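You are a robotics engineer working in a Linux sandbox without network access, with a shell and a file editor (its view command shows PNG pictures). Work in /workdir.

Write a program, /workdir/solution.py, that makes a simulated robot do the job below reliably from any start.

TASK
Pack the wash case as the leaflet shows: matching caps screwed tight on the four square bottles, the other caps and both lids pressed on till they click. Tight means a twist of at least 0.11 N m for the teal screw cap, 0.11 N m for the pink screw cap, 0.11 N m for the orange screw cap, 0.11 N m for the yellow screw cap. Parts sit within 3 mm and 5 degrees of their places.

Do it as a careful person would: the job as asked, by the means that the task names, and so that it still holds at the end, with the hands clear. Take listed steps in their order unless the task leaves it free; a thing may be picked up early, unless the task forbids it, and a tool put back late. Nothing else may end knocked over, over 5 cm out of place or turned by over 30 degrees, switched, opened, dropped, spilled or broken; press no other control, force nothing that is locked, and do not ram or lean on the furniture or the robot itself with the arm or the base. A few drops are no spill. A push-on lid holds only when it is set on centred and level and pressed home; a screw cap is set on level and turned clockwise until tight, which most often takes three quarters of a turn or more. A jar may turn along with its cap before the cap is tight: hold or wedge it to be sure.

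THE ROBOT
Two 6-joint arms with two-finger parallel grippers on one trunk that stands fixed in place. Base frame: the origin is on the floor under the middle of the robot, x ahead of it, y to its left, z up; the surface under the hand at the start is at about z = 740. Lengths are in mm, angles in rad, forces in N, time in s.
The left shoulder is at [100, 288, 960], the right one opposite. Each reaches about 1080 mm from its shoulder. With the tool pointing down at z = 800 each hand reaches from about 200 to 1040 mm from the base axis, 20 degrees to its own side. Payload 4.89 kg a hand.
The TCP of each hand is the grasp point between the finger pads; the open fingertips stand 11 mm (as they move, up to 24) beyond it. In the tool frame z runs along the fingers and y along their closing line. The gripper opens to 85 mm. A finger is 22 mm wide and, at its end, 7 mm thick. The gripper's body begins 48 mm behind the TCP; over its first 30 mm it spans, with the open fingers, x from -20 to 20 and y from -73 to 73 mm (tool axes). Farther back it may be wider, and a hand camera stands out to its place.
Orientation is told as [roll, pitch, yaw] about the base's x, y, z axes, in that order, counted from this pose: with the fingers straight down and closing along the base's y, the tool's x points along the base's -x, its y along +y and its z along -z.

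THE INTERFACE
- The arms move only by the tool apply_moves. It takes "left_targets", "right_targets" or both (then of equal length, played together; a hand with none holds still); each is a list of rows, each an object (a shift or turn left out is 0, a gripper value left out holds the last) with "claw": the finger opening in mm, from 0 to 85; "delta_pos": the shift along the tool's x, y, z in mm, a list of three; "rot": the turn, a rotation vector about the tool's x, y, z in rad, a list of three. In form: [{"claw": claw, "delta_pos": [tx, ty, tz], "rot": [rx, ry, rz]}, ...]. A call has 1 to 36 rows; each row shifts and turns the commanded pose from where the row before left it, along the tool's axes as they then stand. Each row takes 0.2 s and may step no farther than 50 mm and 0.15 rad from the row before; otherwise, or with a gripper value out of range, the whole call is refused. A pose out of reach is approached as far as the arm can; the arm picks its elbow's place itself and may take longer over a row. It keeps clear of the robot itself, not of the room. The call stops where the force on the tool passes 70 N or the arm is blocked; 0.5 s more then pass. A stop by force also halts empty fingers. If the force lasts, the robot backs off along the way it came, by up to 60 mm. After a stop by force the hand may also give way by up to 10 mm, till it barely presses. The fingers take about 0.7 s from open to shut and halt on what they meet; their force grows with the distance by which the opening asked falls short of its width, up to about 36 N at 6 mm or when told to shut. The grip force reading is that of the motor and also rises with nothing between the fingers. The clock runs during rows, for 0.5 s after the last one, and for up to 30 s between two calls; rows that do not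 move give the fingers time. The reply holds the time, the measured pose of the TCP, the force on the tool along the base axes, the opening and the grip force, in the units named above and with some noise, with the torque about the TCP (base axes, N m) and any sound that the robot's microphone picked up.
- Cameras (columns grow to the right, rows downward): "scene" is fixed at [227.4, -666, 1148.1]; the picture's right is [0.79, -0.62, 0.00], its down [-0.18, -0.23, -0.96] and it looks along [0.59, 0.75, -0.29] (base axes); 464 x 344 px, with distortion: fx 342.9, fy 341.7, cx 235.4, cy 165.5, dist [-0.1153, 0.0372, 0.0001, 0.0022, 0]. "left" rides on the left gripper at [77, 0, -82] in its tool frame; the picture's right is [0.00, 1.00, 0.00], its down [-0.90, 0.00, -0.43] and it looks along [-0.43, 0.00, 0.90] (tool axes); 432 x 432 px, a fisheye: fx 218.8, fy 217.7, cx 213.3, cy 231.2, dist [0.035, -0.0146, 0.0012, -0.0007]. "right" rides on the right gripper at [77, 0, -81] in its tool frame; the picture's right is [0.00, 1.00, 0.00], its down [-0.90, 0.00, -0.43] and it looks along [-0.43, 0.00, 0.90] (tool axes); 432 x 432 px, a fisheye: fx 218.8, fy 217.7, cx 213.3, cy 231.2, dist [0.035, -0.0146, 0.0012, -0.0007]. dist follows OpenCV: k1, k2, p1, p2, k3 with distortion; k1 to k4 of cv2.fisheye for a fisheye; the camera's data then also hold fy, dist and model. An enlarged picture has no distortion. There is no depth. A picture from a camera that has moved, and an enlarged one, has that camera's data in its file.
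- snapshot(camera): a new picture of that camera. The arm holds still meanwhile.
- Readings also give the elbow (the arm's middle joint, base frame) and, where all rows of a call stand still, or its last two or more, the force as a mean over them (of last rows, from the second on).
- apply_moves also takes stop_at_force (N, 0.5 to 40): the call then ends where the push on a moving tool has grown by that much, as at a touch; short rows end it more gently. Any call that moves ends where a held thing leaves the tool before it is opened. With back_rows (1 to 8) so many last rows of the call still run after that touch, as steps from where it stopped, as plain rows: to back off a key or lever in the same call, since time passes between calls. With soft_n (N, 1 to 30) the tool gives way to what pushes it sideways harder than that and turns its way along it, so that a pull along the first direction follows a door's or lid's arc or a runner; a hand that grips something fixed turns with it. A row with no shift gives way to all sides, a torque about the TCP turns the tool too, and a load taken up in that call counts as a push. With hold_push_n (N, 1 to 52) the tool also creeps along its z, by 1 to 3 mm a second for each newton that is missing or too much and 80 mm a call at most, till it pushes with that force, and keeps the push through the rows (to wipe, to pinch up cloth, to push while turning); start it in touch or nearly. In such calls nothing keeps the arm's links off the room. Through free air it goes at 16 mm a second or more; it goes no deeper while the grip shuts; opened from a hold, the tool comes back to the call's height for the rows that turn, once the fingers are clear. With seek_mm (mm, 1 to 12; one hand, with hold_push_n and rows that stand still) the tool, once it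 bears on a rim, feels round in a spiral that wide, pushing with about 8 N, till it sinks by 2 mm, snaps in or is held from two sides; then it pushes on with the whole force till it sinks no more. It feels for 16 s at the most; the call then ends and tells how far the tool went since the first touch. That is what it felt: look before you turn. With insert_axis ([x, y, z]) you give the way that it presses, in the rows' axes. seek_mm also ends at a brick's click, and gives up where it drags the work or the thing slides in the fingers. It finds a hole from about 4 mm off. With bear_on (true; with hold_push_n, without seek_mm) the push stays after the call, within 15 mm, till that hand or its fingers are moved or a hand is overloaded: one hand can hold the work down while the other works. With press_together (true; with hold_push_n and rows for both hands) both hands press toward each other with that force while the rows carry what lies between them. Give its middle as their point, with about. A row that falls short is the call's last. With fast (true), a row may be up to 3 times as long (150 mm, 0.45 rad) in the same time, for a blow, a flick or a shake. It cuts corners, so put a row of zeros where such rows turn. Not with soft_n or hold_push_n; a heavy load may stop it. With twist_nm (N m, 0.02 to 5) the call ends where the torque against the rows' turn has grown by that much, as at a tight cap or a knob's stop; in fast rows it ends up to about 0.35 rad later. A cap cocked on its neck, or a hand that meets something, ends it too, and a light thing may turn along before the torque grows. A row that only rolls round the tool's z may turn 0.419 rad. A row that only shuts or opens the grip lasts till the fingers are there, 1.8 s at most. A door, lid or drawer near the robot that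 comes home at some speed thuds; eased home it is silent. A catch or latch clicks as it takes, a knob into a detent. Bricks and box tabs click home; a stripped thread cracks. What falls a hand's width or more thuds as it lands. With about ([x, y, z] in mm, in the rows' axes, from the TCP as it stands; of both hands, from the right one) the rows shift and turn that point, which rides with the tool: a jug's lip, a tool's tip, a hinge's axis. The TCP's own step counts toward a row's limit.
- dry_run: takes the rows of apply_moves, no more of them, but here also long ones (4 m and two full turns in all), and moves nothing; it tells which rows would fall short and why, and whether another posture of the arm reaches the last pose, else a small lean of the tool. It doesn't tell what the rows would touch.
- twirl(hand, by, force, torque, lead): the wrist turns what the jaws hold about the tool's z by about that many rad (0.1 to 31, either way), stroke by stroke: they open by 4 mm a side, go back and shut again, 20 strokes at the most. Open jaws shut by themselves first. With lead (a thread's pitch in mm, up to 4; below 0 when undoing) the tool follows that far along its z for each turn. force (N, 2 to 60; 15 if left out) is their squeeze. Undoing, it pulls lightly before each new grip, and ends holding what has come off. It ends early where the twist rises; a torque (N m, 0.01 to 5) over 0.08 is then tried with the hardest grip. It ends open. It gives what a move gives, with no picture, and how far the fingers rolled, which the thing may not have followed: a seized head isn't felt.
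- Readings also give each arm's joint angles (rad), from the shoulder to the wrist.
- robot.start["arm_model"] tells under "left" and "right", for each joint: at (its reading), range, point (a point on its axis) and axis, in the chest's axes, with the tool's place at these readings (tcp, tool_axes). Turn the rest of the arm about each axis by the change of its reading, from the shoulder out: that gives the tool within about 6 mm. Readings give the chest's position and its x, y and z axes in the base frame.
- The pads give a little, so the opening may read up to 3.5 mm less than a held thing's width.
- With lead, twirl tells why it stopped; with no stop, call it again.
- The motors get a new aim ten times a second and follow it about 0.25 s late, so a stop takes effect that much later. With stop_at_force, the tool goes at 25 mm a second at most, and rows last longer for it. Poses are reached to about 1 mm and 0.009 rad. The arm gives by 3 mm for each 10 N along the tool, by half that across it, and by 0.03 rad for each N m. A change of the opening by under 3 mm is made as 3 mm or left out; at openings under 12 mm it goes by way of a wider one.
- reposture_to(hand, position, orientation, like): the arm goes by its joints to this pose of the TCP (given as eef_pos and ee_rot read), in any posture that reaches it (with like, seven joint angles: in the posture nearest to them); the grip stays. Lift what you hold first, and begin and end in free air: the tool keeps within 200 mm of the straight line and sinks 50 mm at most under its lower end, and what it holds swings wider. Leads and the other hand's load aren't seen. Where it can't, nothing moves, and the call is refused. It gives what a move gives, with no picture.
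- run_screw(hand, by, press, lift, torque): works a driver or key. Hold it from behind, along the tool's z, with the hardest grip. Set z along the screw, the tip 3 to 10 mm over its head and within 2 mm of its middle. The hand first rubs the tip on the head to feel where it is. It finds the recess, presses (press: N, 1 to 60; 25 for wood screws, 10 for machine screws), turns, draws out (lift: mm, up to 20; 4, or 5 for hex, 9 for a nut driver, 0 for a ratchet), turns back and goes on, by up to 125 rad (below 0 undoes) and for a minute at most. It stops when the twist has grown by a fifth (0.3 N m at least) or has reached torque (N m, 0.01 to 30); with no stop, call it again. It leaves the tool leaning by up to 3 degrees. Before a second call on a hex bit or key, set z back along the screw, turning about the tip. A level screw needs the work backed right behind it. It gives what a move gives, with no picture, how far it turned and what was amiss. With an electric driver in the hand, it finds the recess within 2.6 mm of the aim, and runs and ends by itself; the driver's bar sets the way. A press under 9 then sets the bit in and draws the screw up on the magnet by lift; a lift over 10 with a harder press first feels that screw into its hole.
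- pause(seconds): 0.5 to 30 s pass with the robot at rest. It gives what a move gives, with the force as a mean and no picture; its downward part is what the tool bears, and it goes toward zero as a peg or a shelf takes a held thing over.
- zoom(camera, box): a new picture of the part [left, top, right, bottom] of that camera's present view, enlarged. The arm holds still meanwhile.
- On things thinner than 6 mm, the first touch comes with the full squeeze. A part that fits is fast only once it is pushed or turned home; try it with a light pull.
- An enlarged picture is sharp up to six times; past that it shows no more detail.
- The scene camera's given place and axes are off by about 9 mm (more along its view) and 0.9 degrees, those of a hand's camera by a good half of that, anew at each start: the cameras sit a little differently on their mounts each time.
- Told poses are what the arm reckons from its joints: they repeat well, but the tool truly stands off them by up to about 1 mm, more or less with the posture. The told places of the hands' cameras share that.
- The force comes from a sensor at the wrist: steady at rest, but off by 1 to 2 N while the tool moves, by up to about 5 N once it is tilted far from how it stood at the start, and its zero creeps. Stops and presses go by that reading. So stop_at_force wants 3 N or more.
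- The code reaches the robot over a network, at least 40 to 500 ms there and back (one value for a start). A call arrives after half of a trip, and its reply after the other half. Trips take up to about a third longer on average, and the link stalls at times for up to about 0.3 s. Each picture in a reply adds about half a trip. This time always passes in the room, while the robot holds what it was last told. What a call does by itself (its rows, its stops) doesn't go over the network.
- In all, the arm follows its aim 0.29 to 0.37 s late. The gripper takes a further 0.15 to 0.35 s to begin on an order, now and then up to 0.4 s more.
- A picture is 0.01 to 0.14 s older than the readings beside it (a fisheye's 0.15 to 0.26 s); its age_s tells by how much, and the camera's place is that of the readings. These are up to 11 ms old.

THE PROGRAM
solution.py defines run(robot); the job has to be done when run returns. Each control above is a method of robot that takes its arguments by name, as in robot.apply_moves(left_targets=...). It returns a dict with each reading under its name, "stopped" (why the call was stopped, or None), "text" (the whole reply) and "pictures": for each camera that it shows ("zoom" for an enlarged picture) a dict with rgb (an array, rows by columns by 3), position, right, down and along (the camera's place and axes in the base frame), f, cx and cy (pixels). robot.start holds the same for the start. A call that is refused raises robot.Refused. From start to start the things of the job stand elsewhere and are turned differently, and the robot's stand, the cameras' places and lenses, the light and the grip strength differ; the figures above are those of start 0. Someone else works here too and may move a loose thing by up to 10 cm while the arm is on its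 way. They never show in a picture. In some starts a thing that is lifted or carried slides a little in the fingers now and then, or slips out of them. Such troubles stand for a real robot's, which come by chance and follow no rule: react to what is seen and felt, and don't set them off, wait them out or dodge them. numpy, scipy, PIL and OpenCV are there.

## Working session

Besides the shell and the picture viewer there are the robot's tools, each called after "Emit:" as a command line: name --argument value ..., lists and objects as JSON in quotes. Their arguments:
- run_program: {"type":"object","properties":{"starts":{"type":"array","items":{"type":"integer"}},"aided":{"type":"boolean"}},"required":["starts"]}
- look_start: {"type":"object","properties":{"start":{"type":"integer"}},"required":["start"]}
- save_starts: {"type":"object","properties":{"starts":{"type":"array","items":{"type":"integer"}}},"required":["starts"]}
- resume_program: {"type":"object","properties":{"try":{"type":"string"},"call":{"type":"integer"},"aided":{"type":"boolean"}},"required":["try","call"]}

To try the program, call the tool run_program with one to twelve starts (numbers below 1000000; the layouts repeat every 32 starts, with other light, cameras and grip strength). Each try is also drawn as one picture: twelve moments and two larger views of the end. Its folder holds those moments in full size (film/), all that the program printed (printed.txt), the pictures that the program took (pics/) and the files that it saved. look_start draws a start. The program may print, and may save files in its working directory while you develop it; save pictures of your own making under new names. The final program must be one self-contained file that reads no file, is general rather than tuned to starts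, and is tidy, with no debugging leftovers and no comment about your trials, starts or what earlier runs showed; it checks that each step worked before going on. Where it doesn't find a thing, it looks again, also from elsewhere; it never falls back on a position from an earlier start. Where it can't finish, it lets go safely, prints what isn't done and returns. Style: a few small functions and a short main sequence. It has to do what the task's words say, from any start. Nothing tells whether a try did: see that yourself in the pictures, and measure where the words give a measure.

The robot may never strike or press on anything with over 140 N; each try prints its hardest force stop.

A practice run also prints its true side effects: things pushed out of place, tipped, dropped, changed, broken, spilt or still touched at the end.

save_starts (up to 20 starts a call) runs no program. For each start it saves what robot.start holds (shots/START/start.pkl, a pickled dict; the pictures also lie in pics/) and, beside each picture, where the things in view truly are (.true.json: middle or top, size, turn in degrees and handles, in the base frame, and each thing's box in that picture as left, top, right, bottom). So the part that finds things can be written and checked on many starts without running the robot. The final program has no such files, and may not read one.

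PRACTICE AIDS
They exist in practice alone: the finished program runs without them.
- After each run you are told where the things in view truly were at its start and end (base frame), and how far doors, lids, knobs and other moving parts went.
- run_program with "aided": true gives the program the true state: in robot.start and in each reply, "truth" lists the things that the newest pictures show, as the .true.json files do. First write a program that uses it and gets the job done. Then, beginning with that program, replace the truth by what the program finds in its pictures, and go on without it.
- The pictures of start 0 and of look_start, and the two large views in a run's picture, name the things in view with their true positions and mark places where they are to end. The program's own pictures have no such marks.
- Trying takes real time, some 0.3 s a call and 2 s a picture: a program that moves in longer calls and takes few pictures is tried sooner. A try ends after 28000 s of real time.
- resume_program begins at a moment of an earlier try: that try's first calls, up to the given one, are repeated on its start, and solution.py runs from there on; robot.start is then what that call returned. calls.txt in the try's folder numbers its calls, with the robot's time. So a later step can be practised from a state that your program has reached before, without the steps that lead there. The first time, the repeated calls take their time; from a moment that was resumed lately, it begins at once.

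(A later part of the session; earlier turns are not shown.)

```bash
cd /workdir; cat src/b_vision.py
```

```text
# ---------------------------------------------------------------- seeing

# log(red / green) and log(blue / green) of each colour, less those of the table's wood
HUES = {'wood': (0, 0), 'white': (-0.1, 0.22), 'teal': (-1.05, 0.2), 'pink': (0.5, 0.48), 'orange': (0.44, -0.72),
        'yellow': (0.03, -0.9), 'purple': (0.2, 0.88), 'green': (-0.6, -0.42), 'red': (0.8, 0.0),
        'blue': (-0.38, 0.46)}
CHANNEL = {colour: index for index, colour in enumerate([*HUES, 'pale'])}
MOUNT_SLACK = (3, 3, 6, 0.006, 0.006, 0.006)


def hue(rgb):
    logs = np.log(rgb + 2)
    return np.stack([logs[..., 0] - logs[..., 1], logs[..., 2] - logs[..., 1], logs[..., 1]], -1)


class Camera:
    """What is learnt about a hand's camera: its mounting error, and how the table's wood looks to it."""

    def __init__(self):
        self.mount, self.wood, self.calibrated = np.eye(4), np.zeros(3), False

    def likeness(self, rgb):
        """How much each pixel is of each colour of HUES, from 0 to 1."""
        seen = np.float32(hue(rgb) - self.wood)
        hues = np.float32(list(HUES.values()))
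        fit = (seen[..., :2] @ hues.T - (hues ** 2).sum(1) / 2) / 0.01
        odds = np.exp(fit - fit.max(-1, keepdims=True))
        shares = odds / odds.sum(-1, keepdims=True)
        shares[..., CHANNEL['white']] *= np.clip((seen[..., 2] + 1.3) / 0.5, 0, 1)
        return shares

    def might_be(self, colour, rgb):
        """The same for one colour, but lenient: in the shade colours fade and take on the table's."""
        if colour in ('white', 'wood'):
            shares = self.likeness(rgb)
            return 0.6 * shares[..., :2].sum(-1) + 0.4 * shares[..., CHANNEL[colour]]
        seen, full = (hue(rgb) - self.wood)[..., :2], np.array(HUES[colour])
        strength, agreement = seen @ full / (full @ full), unit(seen + 1e-9) @ unit(full)
        return np.clip(5 * strength - 1.5, 0, 1) * np.clip(10 * agreement - 8, 0, 1)


class View:
    """A picture, with the camera that took it and the gripper as it stood."""

    def __init__(self, picture, camera, tool, opening):
        self.picture, self.camera = picture, camera
        self.rgb = cv2.GaussianBlur(np.float32(picture['rgb']), (0, 0), 0.8)
        self.told = told_pose(picture)
        self.opening = round(opening)
        self.gripper = Thing('gripper', gripper_pieces(self.opening))
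        self.gripper.pose = tool

    @property
    def pose(self):
        return self.told @ self.camera.mount

    @property
    def eye(self):
        return self.pose[:3, 3]

    def project(self, points):
        return pixels(self.picture, moved(inv(self.pose), points))

    def shows(self, points, margin=3):
        spots, size = self.project(points), len(self.rgb)
        inside = (spots.min(-1) > margin) & (spots.max(-1) < size - 1 - margin)
        if self.picture.get('model') == 'fisheye':
            inside &= norm(spots - (self.picture['cx'], self.picture['cy']), axis=-1) < 0.55 * size
        return inside

    def sample(self, points, image=None):
        """The image (the picture if none is given) at a two-dimensional array of points in space."""
        spots = np.float32(self.project(points))
        return cv2.remap(self.rgb if image is None else image, spots, None, cv2.INTER_LINEAR)

    def colours(self):
        """The likeness to each colour, and how much paler each white or wooden pixel is than its surroundings."""
        shares = self.camera.likeness(self.rgb)
        change = hue(self.rgb) - hue(np.float32(cv2.medianBlur(np.uint8(self.rgb), 71)))
        pale = np.clip(change @ np.float32([-2, 4, 2]) - 0.2, 0, 1) * shares[..., :2].sum(-1)
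        return np.dstack([shares, pale])

    def unmasked(self):
        """1 for the pixels of a whole picture that show the room, 0 for the gripper and the lens's rim."""
        size = len(self.rgb)
        mask = np.zeros((size, size), np.uint8)
        cv2.circle(mask, (int(self.picture['cx']), int(self.picture['cy'])), int(0.55 * size), 1, -1)
        for low, high in gripper_boxes(self.opening):
            spots = self.project(moved(self.gripper.pose, lattice(low, high, 8)))
            cv2.fillConvexPoly(mask, cv2.convexHull(np.int32(spots)), 0)
        return np.float32(cv2.erode(mask, np.ones((7, 7), np.uint8)))


def told_pose(picture):
    told = pose(picture['position'])
    told[:3, :3] = Rotation.from_matrix(np.c_[picture['right'], picture['down'], picture['along']]).as_matrix()
    return told


def pixels(picture, local):
    """Where points, given in the camera's own axes, lie in a picture."""
    if picture.get('model') == 'fisheye':
        off = np.hypot(local[..., 0], local[..., 1]) + 1e-9
        angle = np.minimum(np.arctan2(off, local[..., 2]), 1.5)
        scale = angle * np.polyval([*picture['dist'][::-1], 1], angle ** 2) / off
    else:
        scale = 1 / np.maximum(local[..., 2], 1)
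    focal = picture['f'], picture.get('fy', picture['f'])
    return local[..., :2] * scale[..., None] * focal + (picture['cx'], picture['cy'])


def learn_wood(views):
    """The middle colour of the table in the given pictures of one camera."""
    ground = lattice((450, -300, TABLE), (880, 520, TABLE), 10)[None]
    seen = [hue(view.sample(ground))[view.sample(ground, view.unmasked()) > 0.99] for view in views]
    views[0].camera.wood = np.median(np.vstack(seen), 0)


class TopView:
    """Maps of the colours at each height over the table, as the mean of several whole pictures."""
    CELL, LAYER = 4, 6

    def __init__(self, views):
        self.views, self.maps = views, {}
        self.xs, self.ys = np.arange(300, 1240, self.CELL), np.arange(-560, 680, self.CELL)
        self.masks = [view.unmasked() for view in views]
        self.images = [view.colours() for view in views]

    def ground(self, z):
        return np.stack(np.broadcast_arrays(self.xs[:, None], self.ys, TABLE + z), -1)

    def at(self, z):
        layer = round(z / self.LAYER)
        if layer not in self.maps:
            points, total, weights = self.ground(layer * self.LAYER), 0, 0.02
            for view, mask, image in zip(self.views, self.masks, self.images):
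                weight = np.float32(view.sample(points, mask) * unit(view.eye - points)[..., 2] ** 3)[..., None]
                total, weights = total + weight * view.sample(points, image), weights + weight
            self.maps[layer] = total / weights
        return self.maps[layer]

    def match(self, probes, yaw):
        """How well the probes fit at each cell when they are turned by yaw."""
        kernels, cos, sin = {}, np.cos(yaw), np.sin(yaw)
        half = int(max(np.hypot(x, y) for x, y, *_ in probes) / self.CELL) + 1
        for x, y, z, colour, weight in probes:
            kernel = kernels.setdefault((round(z / self.LAYER), colour), np.zeros((2 * half + 1,) * 2, np.float32))
            row, column = round((x * cos - y * sin) / self.CELL), round((x * sin + y * cos) / self.CELL)
            kernel[half + row, half + column] += weight
        return sum(cv2.filter2D(self.at(layer * self.LAYER)[..., CHANNEL[colour]], -1, kernel)
                   for (layer, colour), kernel in kernels.items())

    def rings(self, piece, rest):
        """How well edges of any colour follow the rim of a round piece that stands on each cell."""
        radius, _, z = moved(rest, piece.corners).max(0)
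        points, total, weights = cv2.resize(self.ground(z), None, fx=2, fy=2), 0, 0.02
        for view, mask in zip(self.views, self.masks):
            image = hue(view.sample(points)) * np.float32((1, 1, 0.4))
            twice = ((cv2.Sobel(image, -1, 0, 1) + 1j * cv2.Sobel(image, -1, 1, 0)) ** 2).sum(-1)
            weight = view.sample(points, mask) * unit(view.eye - points)[..., 2] ** 3
            total, weights = total + weight * twice / (abs(twice) + 0.01), weights + weight
        spots = np.arange(-12, 13) * self.CELL / 2
        spots = spots[:, None] + 1j * spots
        kernel, edges = np.exp(2j * np.angle(spots) - (abs(spots) - radius) ** 2 / 2), total / weights
        score = cv2.filter2D(edges.real, -1, kernel.real) + cv2.filter2D(edges.imag, -1, kernel.imag)
        return score.reshape(len(self.xs), 2, -1, 2).max((1, 3)) / abs(kernel).sum()

    def candidates(self, thing, rest, yaws, prior):
        """The scores and poses of the thing's best fits in a pose of rest, best first; prior adds to each cell's."""
        probes = thing.probes(rest)
        scores = np.array([self.match(probes, yaw) + prior for yaw in yaws])
        if thing.pale and abs(rest[2, 2]) > 0.9:
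            scores += np.mean([self.rings(piece, rest) for piece in thing.pieces], 0) - 0.3
        while scores.max() > 0.1:
            turn, row, column = np.unravel_index(scores.argmax(), scores.shape)
            yield scores.max(), pose((self.xs[row], self.ys[column], TABLE), yaws[turn]) @ rest
            scores[:, max(row - 6, 0):row + 7, max(column - 6, 0):column + 7] = -1

    def footprint(self, things, margin):
        """The cells that lie under the things or within margin of them."""
        cells = np.zeros((len(self.xs), len(self.ys)), np.uint8)
        for thing in things:
            spots = (moved(thing.pose, thing.corners)[:, 1::-1] - (self.ys[0], self.xs[0])) / self.CELL
            cv2.fillConvexPoly(cells, cv2.convexHull(np.int32(spots.round())), 1)
        return cv2.distanceTransform(1 - cells, cv2.DIST_L2, 3) <= margin / self.CELL

    def tabletop(self):
        """The cells that have wood around them."""
        return cv2.GaussianBlur(self.at(0)[..., CHANNEL['wood']], (0, 0), 7) > 0.2


def table_edge(views):
    """The y of the table's left edge, or None if the pictures show none; and how far they show the table."""
    ys = np.arange(540, 820)
    points = np.stack(np.broadcast_arrays(np.arange(480, 880, 4)[:, None], ys, TABLE), -1)
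    seen = np.vstack([view.sample(points, view.unmasked()) > 0.99 for view in views])
    hues = np.ma.array(np.vstack([hue(view.sample(points)) for view in views]), mask=~np.dstack([seen] * 3))
    shown = seen[:, 8:].sum(0) > 25
    change = norm(np.ma.median(hues[:, 8:] - hues[:, :-8], 0).filled(0) * (1, 1, 0.4), axis=1) * shown
    return (ys[np.argmax(change > 0.12) + 8] if change.max() > 0.12 else None), ys[shown.sum()]


def visible_edges(view, thing, others):
    """The thing's outlines that the view should show, as (colour, points, directions) in the base frame."""
    eye = view.eye
    spacing = max(1.5, 3 * norm(thing.centre - eye) / view.picture['f'])
    near = [other for other in others
            if norm(np.cross(other.centre - eye, unit(thing.centre - eye))) < other.radius + 1.5 * thing.radius]
    for colour, points, directions in thing.edges(moved(inv(thing.pose), eye), spacing):
        points, directions = moved(thing.pose, points), directions @ thing.pose[:3, :3].T
        beside = points + unit(np.cross(points - eye, directions))
        seen = view.shows(points)
        if not isinstance(thing, Case):
            seen &= thing.entry(eye, beside) > 0.99
        for other in near + [view.gripper]:
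            seen &= np.minimum(other.entry(eye, beside), other.entry(eye, 2 * points - beside)) > 0.995
        for other in near + [thing] if colour != 'white' else []:
            seen &= np.isinf(other.entry(eye, beside, colour))  # no edge shows against the same colour
        if seen.any():
            yield colour, points[seen], directions[seen]


def nearest_edges(view, colour, points, directions, reach):
    """How far outward of each point the picture shows an edge with that colour inside, and how clearly."""
    outward = unit(np.cross(points - view.eye, directions))
    pixel = norm(points.mean(0) - view.eye) / view.picture['f']
    step = max(reach / 12, pixel / 2, 0.12)
    offsets = np.arange(-20, 21) * step
    lines = points[:, None] + offsets[:, None] * outward[:, None]
    aside = max(1.5 * pixel, 0.5) * directions[:, None]
    profile = np.mean([view.sample(lines + side * aside) for side in (-1, 0, 1)], 0)
    means = sum(profile[:, i:i + 38] for i in range(4)) / 4
    deep, inner, outer, offsets = means[:, :30], means[:, 3:33], means[:, 7:37], offsets[7:37] - step / 2
    contrast = norm((hue(inner) - hue(outer)) * (1, 1, 0.4), axis=-1)
    clarity = np.minimum(contrast, 0.8) ** 0.5 * contrast ** 0.25 * view.camera.might_be(colour, deep)
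    peak = (clarity * np.exp(-(offsets / max(reach, 2 * pixel)) ** 2 / 2)).argmax(1)
    rows = np.arange(len(points))
    rise = ((inner - outer) * (inner - outer)[rows, peak][:, None]).sum(-1)
    rise *= abs(np.arange(30) - peak[:, None]) <= 4
    rise = np.maximum(rise - rise.max(1, keepdims=True) / 2, 1e-9)
    return outward, rise @ offsets / rise.sum(1), np.clip(clarity[rows, peak] / 0.15 - 0.5, 0, 1), pixel


def slopes(frame, points, normals):
    """How points move along their normals with a small shift and turn in the axes of frame."""
    points, normals = moved(inv(frame), points), normals @ frame[:3, :3]
    return np.c_[normals, np.cross(points, normals)]


def fit(thing, views, slack, others=(), reach=5.0, axes=np.eye(4), calibrate=False):
    """Moves the thing's pose onto its edges in the views and returns the share of its outline that is seen there.

    slack: how far it may be off, as three shifts and three turns about its centre along the given axes.
    With calibrate, the camera's mounting error is fitted too.
    """
    frame = axes.copy()
    frame[:3, 3] = thing.centre
    start, mount, error, share = inv(frame) @ thing.pose, views[0].camera.mount, np.zeros(12), 0.0
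    spread = np.r_[slack, np.multiply(MOUNT_SLACK, 1 if calibrate else 1e-6)]
    for reach in np.geomspace(reach, 1, 3 + int(np.log2(reach))):
        rows, misses, weights, hits = [], [], [], []
        for view in views:
            for colour, points, directions in visible_edges(view, thing, others):
                outward, miss, clear, pixel = nearest_edges(view, colour, points, directions, reach)
                rows.append(np.c_[slopes(frame, points, outward), -slopes(view.pose, points, outward)])
                misses.append(miss)
                weights.append(np.c_[clear / (0.2 + 2 * pixel), np.full(len(miss), max(reach / 3, 0.6 * pixel))])
                hits.append(clear * (abs(miss) < 0.4 + pixel))
        if sum(map(len, misses)) < 12:
            return 0.0
        rows, misses, (weight, scale) = np.vstack(rows) * spread, np.concatenate(misses), np.vstack(weights).T
        step = np.zeros(12)
        for _ in range(4):
            trust = weight ** 2 / (1 + ((misses - rows @ step) / scale) ** 2)
            step = np.linalg.solve(rows.T * trust @ rows + np.eye(12), rows.T * trust @ misses - error / spread)
        error, share = error + step * spread, np.concatenate(hits).mean()
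        thing.pose = frame @ nudge(error[:6]) @ start
        if calibrate:
            views[0].camera.mount = mount @ nudge(error[6:])
    return share


def hollowness(view, cap, z):
    """How much darker than its rim the middle of the cap's end at z is: near 0 for a closed end."""
    radius = cap.corners[:, 0].max()
    rim, middle = np.log(view.sample(moved(cap.pose, [circle(z, radius - 1.4), circle(z, radius - 5)])).sum(-1))
    return np.quantile(rim - middle, 0.75)


def resemblance(view, part, others):
    """A function that tells how well the picture bears out the part's colours in the pose that it then has."""
    rays = 2 * (part.centre + lattice((-70, -70, 0), (70, 70, 0), 2.5)) - view.eye
    rays = rays[view.shows(rays) & np.all([np.isinf(other.entry(view.eye, rays, part.colour)) | part.pale
                                           for other in others], 0)]
    if not len(rays):
        return lambda: 0
    hidden = np.min([other.entry(view.eye, rays) for other in (*others, view.gripper)], 0)
    rgb, colours = view.sample(rays[None])[0], sorted({piece.colour for piece in part.opaque})
    gains = [view.camera.likeness(rgb)[:, CHANNEL['white']] - view.camera.might_be(part.colour, rgb) if colour == 'pale'
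             else 2 * view.camera.might_be(colour, rgb) - 1 for colour in colours]

    def score():
        hits = np.array([part.entry(view.eye, rays, colour) for colour in colours])
        return np.choose(hits.argmin(0), gains) @ (hits.min(0) < hidden)
    return score


def seam(view, part):
    """How clearly the picture shows a thin line round the part where it has its seam."""
    ring = moved(part.pose, along(np.array(oblong(part.seam, *part.corners.max(0)[:2])), 1)[0])
    lines = ring + np.linspace(-3, 3, 13)[:, None, None] * part.pose[:3, 2]
    seen = (part.entry(view.eye, ring) > 0.995) & view.shows(ring)
    profile = np.log(view.sample(lines).sum(-1) + 1) @ seen / max(seen.sum(), 10)
    return abs(2 * profile[3:-3] - profile[:-6] - profile[6:]).max()
```

```bash
cd /workdir; cat src/c_plan.py src/d_arm.py
```

```text
# ---------------------------------------------------------------- reach and clearance

DOWN = np.diag([-1.0, 1, -1, 1])  # the tool's axes at zero roll, pitch and yaw
SAFE = TABLE + 120  # nothing but the leaflet stands as high
SIDES = {'left': 1, 'right': -1}
PARKED = {'left': (350, 400, 1050), 'right': (400, -500, 1050)}
CAMERA, LENS = (81, 0, -99, 1), (77, 0, -82, 1)  # the middle and the lens of a hand's camera in the tool's frame
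MOST_TILT = 0.92


def posture(side, tools):
    """For poses of a tool: the arm's heading, its stretch, its last joint's angle and points in wrist and forearm."""
    sign, fingers, back = SIDES[side], tools[:, :3, 2], -tools[:, :3, 0]
    shoulder, wrist = np.array([60, 420 * sign, 960]), tools[:, :3, 3] - 242 * fingers
    x, y, _ = (wrist - shoulder).T
    heading = np.arctan2(y, x) + sign * np.arcsin(134 / np.maximum(np.hypot(x, y), 134))
    across = np.c_[-np.sin(heading), np.cos(heading), 0 * heading]
    link = unit(np.cross(fingers, across))
    bend = wrist - 100 * link + 127 * sign * across
    roll = np.arctan2((np.cross(back, link) * fingers).sum(1), (link * back).sum(1))
    stretch, inward = norm(bend - shoulder, axis=1), unit(shoulder - bend)
    rise = np.arccos(np.clip((392 ** 2 + stretch ** 2 - 425 ** 2) / (2 * 392 * stretch), -1, 1))[:, None]
    forearm = np.cos(rise) * inward + np.sin(rise) * np.cross(across, inward)
    points = ([wrist + way * fingers for way in (-20, 30, 75, 112)] + [wrist - way * link for way in (55, 125)]
              + [bend - 70 * sign * across]
              + [bend + a * forearm + b * np.cross(across, forearm) + c * across
                 for a, b, c in product((-25, 35, 100, 170), (-25, 25), (-22, 22))])
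    return heading, stretch, roll, np.stack(points, 1)


@lru_cache(None)
def hand_spheres(opening):
    """Centres and radii, in the tool's frame, that cover the gripper, its camera and the box behind it."""
    points = np.vstack([lattice(low, high, 11 if index < 4 else 20)
                        for index, (low, high) in enumerate(gripper_boxes(opening))])
    balls = np.array([(*CAMERA[:3], 22), (52, 0, -116, 10), (-42, 0, -101, 28), (0, 0, -88, 18)])
    return np.vstack([points, balls[:, :3]]), np.r_[np.zeros(len(points)), balls[:, 3]]


def hand_points(tools, opening):
    return tools[:, None, :3, 3] + hand_spheres(round(opening))[0] @ tools[:, :3, :3].transpose(0, 2, 1)


def clearance(points, radii, things):
    """The least gap, up to 20, between each row of spheres and the things."""
    radii = np.broadcast_to(radii, points.shape[:2])
    gaps = np.full(radii.shape, 20.0)
    for thing in things:
        near = norm(points - thing.centre, axis=-1) < thing.radius + radii + 20
        gaps[near] = np.minimum(gaps[near], thing.distance(points[near]) - radii[near])
    return gaps.min(1)


def room(side, tools, opening, things):
    """The least gap between the things and the hand, wrist and forearm for each pose of the tool."""
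    wrist = posture(side, tools)[3]
    radii = np.r_[hand_spheres(round(opening))[1], np.full(wrist.shape[1], 50)]
    return clearance(np.hstack([hand_points(tools, opening), wrist]), radii, things)


def hindrance(tools, point, things):
    """How much the things stand in the camera's line of sight to the point, for each pose of the tool."""
    sights = np.linspace(point, (tools @ LENS)[:, :3], 16, axis=1)[:, 2:]
    return np.clip(15 - clearance(sights, 0, things), 0, 30) / 5


def repetition(tools, tried):
    """A price for each of the tried poses that had the camera in about the same place, for each pose of the tool."""
    return sum(3 * (norm(tools @ LENS - earlier @ LENS, axis=1) < 70) for earlier in tried)


def strain(side, tools):
    """How awkward each pose of the tool is for the arm: inf if it is out of reach or near the parked other arm."""
    _, stretch, roll, wrist = posture(side, tools)
    other = PARKED['left' if side == 'right' else 'right']
    apart = norm((np.hstack([tools[:, None, :3, 3], wrist[:, :7]]) - other)[..., :2], axis=2).min(1)
    able = (stretch < 808) & (stretch > 260) & (abs(roll) < 2.9) & (SIDES[side] * tools[:, 1, 3] > -260) & (apart > 260)
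    tilt = np.arccos(np.minimum(-tools[:, 2, 2], 1))
    return np.where(able, np.maximum(stretch - 740, 0) / 30 + 0.2 * abs(roll) + 4 * tilt, np.inf)


def effort(side, tools, opening, things, ground=()):
    """The strain plus a price for nearness to the things; the ground only must not be touched."""
    cost = strain(side, tools)
    able = np.isfinite(cost)
    gap, height = (room(side, tools[able], opening, group) for group in (things, ground))
    cost[able] += np.where((gap > 2) & (height > 0.5), (20 - gap) ** 2 / 60, np.inf)
    return cost


def coordinates(side, tool):
    """A tool's x, y, z, its lean about x and y, and its yaw, counted the way round that the last joint goes."""
    lean = Rotation.align_vectors([tool[:3, 2]], [(0, 0, -1)])[0]
    yaw = (lean.inv() * Rotation.from_matrix((tool @ DOWN)[:3, :3])).as_rotvec()[2]
    (heading,), _, (roll,), _ = posture(side, tool[None])
    return np.r_[tool[:3, 3], lean.as_rotvec()[:2], heading + roll + wrapped(yaw - heading - roll)]


def tool_at(point):
    """The pose of a tool with these coordinates."""
    return nudge((*point[:5], 0)) @ pose(yaw=point[5]) @ DOWN


def between(side, start, goal, shift=45, turn=0.13):
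    """Poses of a tool from start to goal, in steps no longer than shift and turn."""
    start, goal = coordinates(side, start), coordinates(side, goal)
    way = goal - start
    steps = max(norm(way[:3]) / shift, (norm(way[3:5]) + abs(way[5])) / turn, 1)
    return np.array([tool_at(point) for point in np.linspace(start, goal, int(np.ceil(steps)) + 1)])


def at_height(tool, z):
    return raised(tool, z - tool[2, 3])


def overhead(tool, load=None, least=25):
    """The pose above a tool's at which its fingers, and the points of its load, pass over all on the table."""
    lowest = moved(tool, [(11, 0, 24), (-11, 0, 24)] if load is None else load)[:, 2].min()
    return raised(tool, max(SAFE - lowest, least))


def route(side, start, goal, opening, things, load=None):
    """Waypoints from start to goal: up, across and down; as low and as direct as the things allow."""
    def gaps(tools):
        carried = 20 if load is None else clearance(np.array([moved(tool, load) for tool in tools]), 0, things)
        return np.minimum(room(side, tools, opening, things), carried)

    tightest = min(gaps(np.array([start, goal]))) - 1
    detours = None, (-100, 0), (0, -100), (-250, -100)  # away from the leaflet and the wall
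    for least, lift, detour in product((10, tightest), range(0, 200, 20), detours):
        way = [at_height(end, max(end[2, 3], min(start[2, 3], goal[2, 3]) + lift)) for end in (start, goal)]
        if detour:
            way.insert(1, pose((*detour, 0)) @ tool_at((coordinates(side, way[0]) + coordinates(side, way[1])) / 2))
        tools = np.vstack([between(side, a, b, 15, 0.1)[1:] for a, b in zip(way, way[1:])])
        if np.isfinite(strain(side, tools)).all() and min(gaps(tools)) > least:
            return way + [goal]
    raise Trouble('there is no clear way for the arm')


# ---------------------------------------------------------------- choosing grips

def resting(part, up):
    """The part's pose at rest on z = 0 with its middle over the origin and its own direction up pointing up."""
    rest = np.eye(4)
    rest[:3, :3] = Rotation.align_vectors([(0, 0, 1)], [up])[0].as_matrix()
    return pose((*-moved(rest, part.middle)[:2], -moved(rest, part.corners)[:, 2].min())) @ rest


def width(part, grip):
    return np.ptp(part.solid @ grip[:3, 1])


def best_up(grip):
    """The part's direction that is to point up when it is set down from that grip: its top, a side or its foot."""
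    fingers, least = grip[:3, 2], np.cos(MOST_TILT)
    if -fingers[2] > least or norm(fingers[:2]) < least:
        return np.array([0, 0, -np.sign(fingers[2])])
    return -unit(fingers * (1, 1, 0))


def grips(part, now, cramped=False):
    """The tool's poses in the frame of a part that rests with its direction now pointing up.

    A lying part in a cramped place may also be gripped off its middle, by its ends or with the hand leaning sideways.
    """
    body, lying = part.pieces[0].corners, abs(now[2]) < 0.95
    if part.repeats:
        yaws, slant = np.arange(0, 2 * PI, PI / part.repeats if lying else PI / 2), 0.55
    else:
        yaws, slant = np.arange(24) * PI / 12 + lying * np.arctan2(now[1], now[0]), 0.3
    shares = (0, -0.3, 0.3) if lying and cramped else (0,)
    middles = (body.min(0) + body.max(0)) / 2 + np.outer(shares, (0, 0, np.ptp(body[:, 2])))
    ways = list(product(middles, np.arange(-12, 12) * PI / 12, [0]))
    if part.hollow or cramped:
        ways += product([part.middle], [0], (-PI / 2, PI / 2))
    for yaw, (middle, pitch, roll) in product(yaws, ways):
        grip = pose(middle, yaw, pitch, roll) @ DOWN
        fingers, closing, up, across = grip[:3, 2], grip[:3, 1], best_up(grip), width(part, grip)
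        if -fingers @ now < np.cos(MOST_TILT) or abs(closing @ now) > (slant if cramped else 0.2) or across > 65:
            continue
        grip = grip @ pose((0, 0, 10 - fingertip(across)))
        tips = list(product((-11, 11), (-across / 2 - 10, across / 2 + 10), [fingertip(across)]))
        for direction, spare in (now, 2), (up, part.tips if up[2] > 0.9 else 2):
            lacking = (part.corners @ direction).min() + spare - (moved(grip, tips) @ direction).min()
            square = direction - closing * (closing @ direction)
            grip[:3, 3] += square * max(lacking, 0) / (square @ direction)
        yield grip


def reaching(side, tools, opening, things, ground, load=None):
    """The effort of going down to each pose of the tool from above."""
    above = np.array([overhead(tool, load) for tool in tools])
    cost = effort(side, tools, opening, things, ground)
    for stage in (tools + above) / 2, above:
        able = np.isfinite(cost)
        cost[able] = np.maximum(cost[able], effort(side, stage[able], opening, things, ground))
    camera = (tools @ CAMERA)[:, 2] - TABLE
    return np.where(camera > 36, cost + 3 * np.maximum(-tools[:, 2, 0], 0), np.inf)  # the camera is best on top


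def turned(target, repeats):
    """The poses that do as well as the target for a part that looks the same so often in a turn."""
    return [pose(target[:3, 3], yaw) @ pose(-target[:3, 3]) @ target
            for yaw in np.linspace(0, 2 * PI, repeats or 24, endpoint=False)]


# ---------------------------------------------------------------- the arms

class Arm:
    """One arm with its latest readings, its camera and the part that it holds."""

    def __init__(self, robot, side):
        self.robot, self.side, self.camera = robot, side, Camera()
        self.load, self.grip = None, None  # the grip is the tool's pose in the frame of the load
        self.clicked = False
        self.read(robot.start)
        self.lens = robot.start['pictures'][side]
        self.lens_pose = inv(self.pose) @ told_pose(self.lens)
        self.rest = pose(PARKED[side]) @ DOWN

    def read(self, reply):
        self.stand(pose(reply[f'{self.side}_eef_pos'], *reply[f'{self.side}_ee_rot'][::-1]) @ DOWN)
        self.opening = reply[f'{self.side}_width']
        self.clicked |= bool(re.search('heard.*(snap|click)', reply['text']))
        self.force, self.moment = (np.array(reply[f'{self.side}_{name}']) for name in ('contact_force', 'moment'))
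        return reply['stopped']

    def stand(self, tool):
        self.pose = tool
        if self.load:
            self.load.pose = tool @ inv(self.grip)

    def carried(self):
        """Points of the load in the tool's frame."""
        return self.load and moved(inv(self.grip), lattice(self.load.corners.min(0), self.load.corners.max(0), 20))

    def play(self, rows, **options):
        """Runs rows and returns why they were stopped, if they were."""
        for first in range(0, len(rows), 36):
            stopped = self.read(self.robot.apply_moves(**{f'{self.side}_targets': rows[first:first + 36]}, **options))
            if stopped and 'left the tool' in stopped:
                self.load = None
                raise Trouble('the part slipped out of the fingers')
            if stopped:
                return stopped
        return None

    def rows(self, *waypoints, shift=45, opening=None):
        """Rows through the waypoints that come to rest at each."""
        rows = []
        for start, goal in zip((self.pose, *waypoints), waypoints):
            tools = between(self.side, start, goal, shift)
            if np.abs(start - goal).max() > 1e-6:
                rows += [{'delta_pos': step[:3, 3].tolist(), 'rot': turn_of(step).tolist()}
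                         for step in inv(tools[:-1]) @ tools[1:]] + [{}, {}]
        return [row if opening is None else {**row, 'claw': float(min(opening, 85))} for row in rows]

    def move(self, *waypoints, **options):
        """Moves through free air."""
        stopped = self.play(self.rows(*waypoints, **options))
        if stopped or norm(self.pose[:3, 3] - waypoints[-1][:3, 3]) > 15:
            raise Trouble(f'the {self.side} arm did not get there: {stopped or "out of reach"}')

    def feel(self, goal, force=6, shift=5):
        """Moves slowly and tells whether something was touched."""
        return bool(self.play(self.rows(goal, shift=shift), stop_at_force=force))

    def lower(self, goal):
        if self.feel(goal, shift=10):
            raise Trouble('something is in the way')

    def claw(self, opening):
        self.play([{'claw': float(min(opening, 85))}])

    def view(self, picture):
        self.stand(told_pose(picture) @ inv(self.lens_pose))
        return View(picture, self.camera, self.pose, self.opening)

    def snapshot(self):
        return self.view(self.robot.snapshot(camera=self.side)['pictures'][self.side])

    def zoom(self, points):
        """An enlarged picture of the points, as far as the camera shows them."""
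        size = len(self.lens['rgb'])
        spots = pixels(self.lens, moved(inv(self.pose @ self.lens_pose @ self.camera.mount), points)).clip(0, size)
        half = np.clip(np.ptp(spots, axis=0).max() / 2 + 10, 36, 140)
        middle = np.clip((spots.min(0) + spots.max(0)) / 2, half, size - half)
        reply = self.robot.zoom(camera=self.side, box=[int(edge) for edge in np.r_[middle - half, middle + half]])
        return self.view(reply['pictures']['zoom'])
```

```bash
cd /workdir; cat src/e_scene.py src/f_looks.py
```

```text
# ---------------------------------------------------------------- knowing where things are

SURVEY = {'left': [(560, 370), (800, 370), (800, 180), (560, 180), (560, -20), (800, -20)],
          'right': [(560, -220), (800, -220), (800, -20), (560, -20)]}
SIDES_UP = {0: [(1, 0, 0)], 2: [(1, 0, 0), (0, 1, 0)], 4: [(1, 0, 0), (1, 1, 0)]}  # a bottle can lie on its bevel
FOUND = 0.5  # the merit that a sighting must have
FIXED = (0.001,) * 6
ON_TABLE = (5, 5, 0.1, 0.001, 0.001)  # the slack of a thing at rest, but for its turn
LEANING = (3, 3, 3, 0.2, 0.2, 0.2)


class Scene:
    """The arms, and every thing where it was last seen."""

    def __init__(self, robot):
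        self.arms = {side: Arm(robot, side) for side in SIDES}
        self.case, self.leaflet, self.parts = Case(), leaflet(), parts_in_order()
        self.lid = self.parts[-1]
        self.table = Thing('table', [box(None, (200, -900, -50), (1400, 900, 0))])
        self.wall = Thing('wall', [box(None, (-200, 0, -50), (1400, 300, 900))])
        self.clutter = Thing("another job's things", [box(None, (300, -400, 0), (1200, 0, 50))])
        self.wall.opaque = self.clutter.opaque = []
        self.table.pose, self.wall.pose = pose((0, 0, TABLE)), pose((0, 570, TABLE))
        self.setback = 0  # how much nearer to the robot the table is surveyed

    def things(self, *but):
        return [thing for thing in (self.case, self.leaflet, self.wall, self.clutter, *self.parts)
                if thing.pose is not None and thing not in but]

    def packed(self):
        return [part for part in self.parts if part.packed]

    def unpacked(self):
        return [part for part in self.parts if not part.packed]

    def obstacles(self, part):
        """What a hand that works on the part keeps away from, and what it merely must not touch."""
        near = [thing for thing in (self.case, part.host) if thing]
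        return self.things(part, *near), [self.table, *near]

    def follow_case(self):
        for part in self.packed():
            part.pose = self.case.pose @ part.place

    def use(self, side):
        """The arm on that side, with the other one out of its way."""
        for arm in self.arms.values():
            if arm.side != side and norm(arm.pose - arm.rest) > 20:
                self.travel(arm, arm.rest, 85)
        return self.arms[side]

    def travel(self, arm, goal, opening=None):
        start = overhead(arm.pose, arm.carried(), 0)
        way = route(arm.side, start, goal, opening or arm.opening, self.things(arm.load), arm.carried())
        if norm(way[0] - arm.pose) > 1 and opening:
            arm.move(way.pop(0))
        arm.move(*way, opening=opening)


def sweep(scene, side, spots):
    """Whole pictures from above the spots, with the camera turned outward."""
    arm, views = scene.use(side), []
    for x, y in spots:
        scene.travel(arm, pose((x - scene.setback, y, 950), -SIDES[side] * PI / 2) @ DOWN, 85)
        views.append(arm.snapshot())
    return views


def find_case(scene, top):
    """Places the case and all that is packed in it; under the clear lid its foam does not show."""
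    case, before, yaws = scene.case, scene.case.pose, np.arange(72) * PI / 36
    if before is not None:
        yaws = yaws[np.cos(yaws - np.arctan2(before[1, 0], before[0, 0])) > 0.3]
    score, case.pose = next(top.candidates(case, np.eye(4), yaws, 0), (0, before))
    scene.follow_case()
    seen = score > 0.2 and fit(case, top.views, (*ON_TABLE, 0.1), scene.packed(), 10) > 0.25
    case.pose = case.pose if seen else before
    scene.follow_case()
    if not seen and not scene.lid.tried:
        raise Trouble('the case is not to be seen')


def calibrate(scene, side):
    """Learns how the arm's camera is mounted from pictures of the case, taken from three sides at two heights."""
    arm, case, views = scene.use(side), scene.case, []
    shoulder = np.array([60, 420 * SIDES[side]])
    way = case.centre[:2] - shoulder
    spot = shoulder + way * min(1, 875 / norm(way))
    tools = [pose((*spot, z), np.arctan2(way[1], way[0]) + turn * 2 * PI / 3) @ DOWN
             for z, turn in ((930, -1), (930, 0), (930, 1), (808, 1), (808, 0), (808, -1))]
    scene.travel(arm, tools[0], 85)
    for tool in tools:
        arm.move(tool)
        views.append(arm.zoom(moved(case.pose, case.corners)))
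    for some, reach in (views[:3], 12), (views, 4):
        fit(case, some, (10, 10, 0.3, 0.002, 0.002, 0.1), reach=reach, calibrate=True)
    arm.camera.calibrated = min(fit(case, [view], FIXED, reach=1) for view in views) > 0.6
    if not arm.camera.calibrated:
        arm.camera.mount = np.eye(4)
        raise Trouble(f'the {side} camera could not be calibrated')


def rests(part, fallen):
    """(rest, yaws) for the ways in which the part may be found."""
    yaws = np.arange(24) * PI / 12
    ends = [(0, 0, 1), (0, 0, -1)][:1 + (fallen and not part.hollow)]
    sides = SIDES_UP[part.repeats] if fallen or 'tube' in part.name else []
    return ([(resting(part, up), yaws[:24 // (part.repeats or 24)]) for up in ends]
            + [(resting(part, up), some) for up in sides for some in np.split(yaws, 4 if fallen else 1)])


def slack(part):
    """How far a part may be off the pose in which it was seen; the clear lid leans if it is not on the table."""
    if part.radius > 100 and part.pose[2, 3] > TABLE + 3:
        return LEANING
    upright_and_round = not part.repeats and abs(part.pose[2, 2]) > 0.9
    return (*ON_TABLE, 0.001 if upright_and_round else 0.3)


def sightings(scene, top, part, priors, fallen):
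    """(merit, centre, pose) for the likeliest places of the part, best first; priors go by height of rest."""
    found, cells = [], top.ground(0)[..., :2]
    doubt = sum(0.4 * (norm(cells - place[:2], axis=-1) < 12) for place in part.doubted)
    for (z, prior), (rest, yaws) in product(priors.items(), rests(part, fallen)):
        for _, (score, part.pose) in zip(range(4), top.candidates(part, raised(rest, z), yaws, prior - doubt)):
            if score < 0.45 * max([merit for merit, *_ in found], default=0) - 0.35:
                break
            found.append((score + agreement(scene, top, part), part.centre, part.pose))
    part.pose = None
    return sorted(found, key=lambda sighting: -sighting[0])


def lead(found):
    """How much likelier the best of the sightings is than any elsewhere."""
    elsewhere = [merit for merit, centre, _ in found if norm(centre - found[0][1]) > 45]
    return found[0][0] - max(elsewhere + [FOUND]) if found else 0


def agreement(scene, top, part):
    """Fits the part to the nearest of the whole pictures and returns the share of its outline seen."""
    views = sorted(top.views, key=lambda view: norm(view.eye - part.centre))[:4]
    return fit(part, views, slack(part), [scene.case])


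def stays(scene, top, part):
    """Whether the pictures show the part as it was left."""
    before = part.centre
    return (all(norm(before - place) > 5 for place in part.doubted) and agreement(scene, top, part) > 0.4
            and norm(part.centre - before) < 5)


def open_ground(scene, top, fallen):
    """For each height at which a part may rest, what each cell adds to the score of a sighting there."""
    taken = top.footprint(scene.things(scene.clutter), 6) | ~top.tabletop() | (top.xs < 360)[:, None]
    priors = {0: -2 * taken - 0.6 * top.footprint([scene.clutter] * (scene.clutter.pose is not None), 0)}
    if fallen:
        foam = top.footprint([scene.case], 0) & ~top.footprint(scene.packed(), 4)
        priors[FOAM] = np.where(foam, -0.2, -2)
    return priors


def find_lid(scene, top, lid):
    """The clear lid stands on the table, or leans on the case if it has slipped from the fingers."""
    priors = open_ground(scene, top, False)
    if lid.tried:
        priors |= dict.fromkeys(range(12, 97, 12), np.where(top.footprint([scene.case], 130), -0.2, -2))
    lid.pose = next((place for merit, _, place in sightings(scene, top, lid, priors, False) if merit > FOUND), None)


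def place_parts(scene, top, parts, fallen):
    """Gives each part, the surest first, the best of its sightings that no other one stands on."""
    priors = open_ground(scene, top, fallen)
    found = {part: sightings(scene, top, part, priors, fallen) for part in parts}
    for part in sorted(parts, key=lambda part: -lead(found[part])):
        for merit, centre, place in found[part]:
            body = np.r_[moved(place, part.pieces[0].corners.mean(0))[:2], TABLE + 12]
            if merit > FOUND and all(other.pose is None or other.distance(body) > 4 for other in parts):
                part.pose, part.facing_known = place, not part.hollow or (place[2, 2] > 0.9 and not fallen)
                part.guesses = [guess for _, middle, guess in found[part] if fallen and norm(middle - centre) < 45]
                break


def find_parts(scene, top):
    """Finds the parts that are not where they were: the clear lid first, the white ones last."""
    lost = [part for part in scene.unpacked() if part.pose is None or not stays(scene, top, part)]
    lid, fallen = scene.lid, any(part.tried for part in scene.parts)
    for part in lost:
        part.pose = None
    if lid in lost:
        find_lid(scene, top, lost.pop())
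    if scene.clutter.pose is None and lid.pose is not None:
        scene.clutter.pose = pose((0, lid.centre[1] - 85, TABLE))  # they lie beyond the clear lid
    for group in [part for part in lost if not part.pale], *([part] for part in lost[::-1] if part.pale):
        place_parts(scene, top, group, fallen)


def survey(scene):
    """Looks over the whole table and finds the wall, the case, the leaflet and every loose part.

    While a part is missing, the next survey is taken from other places.
    """
    right, left = sweep(scene, 'right', SURVEY['right']), sweep(scene, 'left', SURVEY['left'][::-1])
    edge, seen = table_edge(left[-2:])
    if edge is None:
        scene.wall.pose[1, 3] = seen
        left += sweep(scene, 'left', [(x, seen - 200) for x in (560, 800)])
        edge, seen = table_edge(left[-2:])
    scene.wall.pose[1, 3] = edge or seen
    if scene.case.pose is None:
        learn_wood(left)
        learn_wood(right)
    top = TopView(left + right)
    find_case(scene, top)
    for side in SIDES:
        if not scene.arms[side].camera.calibrated:
            calibrate(scene, side)
            top = TopView(left + right)
    x, y, _ = top.ground(0).transpose(2, 0, 1)
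    prior = np.where((x > 800) & (y > -250), 0, -2)
    _, scene.leaflet.pose = next(top.candidates(scene.leaflet, np.eye(4), (-0.1, 0, 0.1), prior), (0, None))
    find_parts(scene, top)
    scene.setback = (scene.setback + 60) % 180 if any(part.pose is None for part in scene.parts) else 0


# ---------------------------------------------------------------- close looks

SEEN = 0.3  # the share of its outline that a thing must show
BEARS = {'pocket': 8, 'screw': 9, 'snap': 4}  # how far over its place a part that has gone in may come to bear


def coloured(part):
    """The corners of what a picture shows of the part."""
    return moved(part.pose, np.vstack([piece.corners for piece in part.outlined]))


def look_at(scene, arm, part, reach):
    """Places a loose part exactly by a close picture."""
    before, view = part.pose, arm.zoom(coloured(part))
    if fit(part, [view], slack(part), scene.things(part), reach) < SEEN:
        part.pose = before
        part.doubted.append(part.centre)
        raise Trouble('it is not where it was seen')
    return view


def face(scene, part, ends):
    """Takes a camera to where it best faces one of the part's (point, outward direction) ends; returns (arm, index)."""
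    best, sight, things = (-np.inf,), np.array([-0.62, 0, 0.79]), scene.things()
    for (index, (point, outward)), (side, arm) in product(enumerate(ends), scene.arms.items()):
        tools = np.array([pose(yaw=yaw, pitch=pitch) @ DOWN
                          for yaw in np.arange(24) * PI / 12 for pitch in (-0.3, 0, 0.3, 0.6)])
        rays, eyes = tools[:, :3, :3] @ sight, tools[:, :3, :3] @ arm.lens_pose[:3, 3]
        eyes_up = max(SAFE - point[2], 0) + 30 + eyes[:, 2]
        tools[:, :3, 3] = point + rays * (eyes_up / rays[:, 2])[:, None] - eyes
        costs = effort(side, tools, 85, things) + repetition(tools, part.faced)
        merit = -rays @ outward - 0.03 * costs - 0.2 * hindrance(tools, point, things)
        best = max(best, (merit.max(), side, tools[merit.argmax()], index), key=lambda choice: choice[0])
    if not np.isfinite(best[0]):
        raise Trouble('it cannot be seen from near')
    _, side, tool, index = best
    part.faced.append(tool)
    scene.travel(scene.use(side), tool, 85)
    return scene.arms[side], index


def best_guess(scene, part, views, guesses, freedom=None):
    """Gives the part the guessed pose that best explains the pictures; returns the share of its outline seen."""
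    others, poses, marks = scene.things(part), [], []
    colours = [resemblance(view, part, others) for view in views]
    for part.pose in guesses:
        fit(part, views, freedom or slack(part), others, 6)
        poses.append(part.pose)
        for view, colour in zip(views, colours):
            part.pose = poses[-1]
            share = fit(part, [view], (1, 1, 1, *FIXED[3:]), others, 3)
            marks.append((share, colour(), seam(view, part) if part.seam else 0))
    shares, colours, seams = np.reshape(marks, (len(poses), -1, 3)).mean(1).T
    best = np.argmax(shares + colours / max(colours.max(), 1) + np.clip(3 * seams, 0, 0.15))
    part.pose = poses[best]
    return shares[best]


def tumbled(scene, part, views):
    """Poses near the part's, at any tilt and height, that the colours in the pictures bear out, and their reverses."""
    colours, start, poses = [resemblance(view, part, scene.things(part)) for view in views], part.centre, []
    reverse = pose((0, 0, part.pieces[0].corners[:, 2].mean() * 2), roll=PI)

    def misfit(step):
        part.pose = pose(start) @ nudge(step) @ pose(-part.middle)
        return -sum(colour() for colour in colours)

    bounds = [(-35, 35)] * 3 + [(-PI, PI)] * 3
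    for seed in range(4):
        misfit(differential_evolution(misfit, bounds, popsize=6, maxiter=60, polish=False, seed=seed).x)
        poses += [part.pose, part.pose @ reverse]
    return poses


def settle_pose(scene, part, views):
    """Gives the part the best of its guessed poses of rest, or else a leaning one; returns the share seen."""
    share, flat = best_guess(scene, part, views, part.guesses), part.pose
    if share < 2 * SEEN and not part.pale:
        leaning = best_guess(scene, part, views, tumbled(scene, part, views), LEANING)
        if leaning > share + 0.15:
            return leaning
        part.pose = flat
    return share


def examine(scene, part):
    """Looks from two sides at a part that may have fallen, to see how it lies."""
    corners, centre = np.vstack([moved(guess, part.corners) for guess in part.guesses]), part.centre
    views = [face(scene, part, [(centre, unit(np.array([-1, y, 1.5])))])[0].zoom(corners) for y in (-1, 1)]
    if settle_pose(scene, part, views) < SEEN:
        part.doubted.append(centre)
        raise Trouble('it is not where it was seen')
    part.guesses = []


def find_open_end(scene, cap):
    """Looks into one end of a cap and turns its model over if the open end is the other one."""
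    axis = cap.pose[:3, 2]
    arm, top = face(scene, cap, [(cap.pose[:3, 3], -axis), (cap.pose[:3, 3] + cap.height * axis, axis)])
    view = look_at(scene, arm, cap, 6)
    if (hollowness(view, cap, top * cap.height) > 0.25) == top:
        cap.pose = cap.pose @ pose((0, 0, cap.height), roll=PI)
    cap.facing_known = True


def make_sure(scene, part):
    """Settles what the survey has left open about how a part lies."""
    if part.pose is None:
        raise Trouble('it is not to be seen')
    if part.guesses:
        examine(scene, part)
    if not part.facing_known:
        find_open_end(scene, part)


def look_at_grip(scene, arm, part, grip):
    """Measures the grip on a part that still rests where it was taken; the pads have about centred and squared it."""
    off = inv(arm.pose) @ part.pose @ grip
    part.pose = reckoned = arm.pose @ nudge((off[0, 3], 0, off[2, 3], 0, off[0, 2], 0)) @ inv(grip)
    level, view = pose(yaw=coordinates(arm.side, arm.pose)[5]), arm.zoom(coloured(part))
    if fit(part, [view], (1, 1, 0.05, 0.001, 0.001, 0.005), scene.things(part), 3, level) < SEEN / 2:
        part.pose = reckoned  # a neighbour hides it; it is looked at again once it is lifted
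    arm.grip = inv(part.pose) @ arm.pose


def check(scene, part, view, usual, unusual, axes=np.eye(4)):
    """Fits the part within its usual slack, unless it shows clearly better farther off; returns the share seen."""
    start, others = part.pose, scene.things(part)
    near, near_pose, near_corners = fit(part, [view], usual, others, 2, axes), part.pose, coloured(part)
    part.pose = start
    far = fit(part, [view], unusual, others, 8, axes)
    if far < near + 0.2 or norm(coloured(part) - near_corners, axis=1).max() < 1.5:
        part.pose = near_pose
    return max(near, far)


def look_in_hand(scene, arm, also=()):
    """Measures whether the load has slid in the fingers; the picture takes in the further points too."""
    part, view = arm.load, arm.zoom(np.vstack([coloured(arm.load), *also]))
    if check(scene, part, view, FIXED, (1, 0.3, 3, 0.001, 0.05, 0.001), arm.pose) < SEEN / 2:
        raise Trouble('it is not to be seen in the fingers')
    arm.grip = inv(part.pose) @ arm.pose
    return view


def look_at_case(scene, view):
    """Places the case exactly by a picture and tells whether it is where it was."""
    case, before = scene.case, scene.case.pose
    there = fit(case, [view], (2, 2, 0.1, 0.001, 0.001, 0.015), scene.things(case), 4) > SEEN
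    case.pose = case.pose if there else before
    scene.follow_case()
    return there


def search_case(scene, arm):
    """Finds the case again from around its last place."""
    spot = np.minimum(scene.case.centre[:2], (800, np.inf))
    views = []
    for yaw in -PI / 2, 0, PI / 2:
        scene.travel(arm, at_height(pose((*spot, 0), yaw) @ DOWN, 980))
        views.append(arm.snapshot())
    find_case(scene, TopView(views))


def surroundings(place, z):
    return moved(place, lattice((-45, -45, z), (45, 45, z), 90))


def offset_from_home(scene, arm, part, least):
    """How far from its place in the case the part is; inf if less than that share of its outline shows there."""
    part.pose = scene.case.pose @ part.place
    look_at_case(scene, arm.zoom(surroundings(part.pose, FOAM - part.place[2, 3])))
    part.pose = scene.case.pose @ part.place
    home, turn, view = part.centre, 0.03 if part.repeats else 0.001, arm.zoom(coloured(part))
    seen = check(scene, part, view, (0.5, 0.5, 0.1, 0.001, 0.001, turn), (0.5, 0.5, 5, 0.02, 0.02, turn))
    return norm(part.centre - home) if seen > least else np.inf


def lies_at_home(scene, part):
    """Looks whether a part that was brought to the case before has stayed on its place there."""
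    elsewhere, home = part.pose, scene.case.pose @ part.place
    part.pose = None
    arm, _ = face(scene, part, [(moved(home, (0, 0, part.height)), unit(np.array([-1, 0, 1.5])))])
    there = offset_from_home(scene, arm, part, 1.5 * SEEN) < BEARS[part.fixing]
    if there:
        part.guesses, part.facing_known = [], True
    else:
        part.pose = elsewhere
    return there
```

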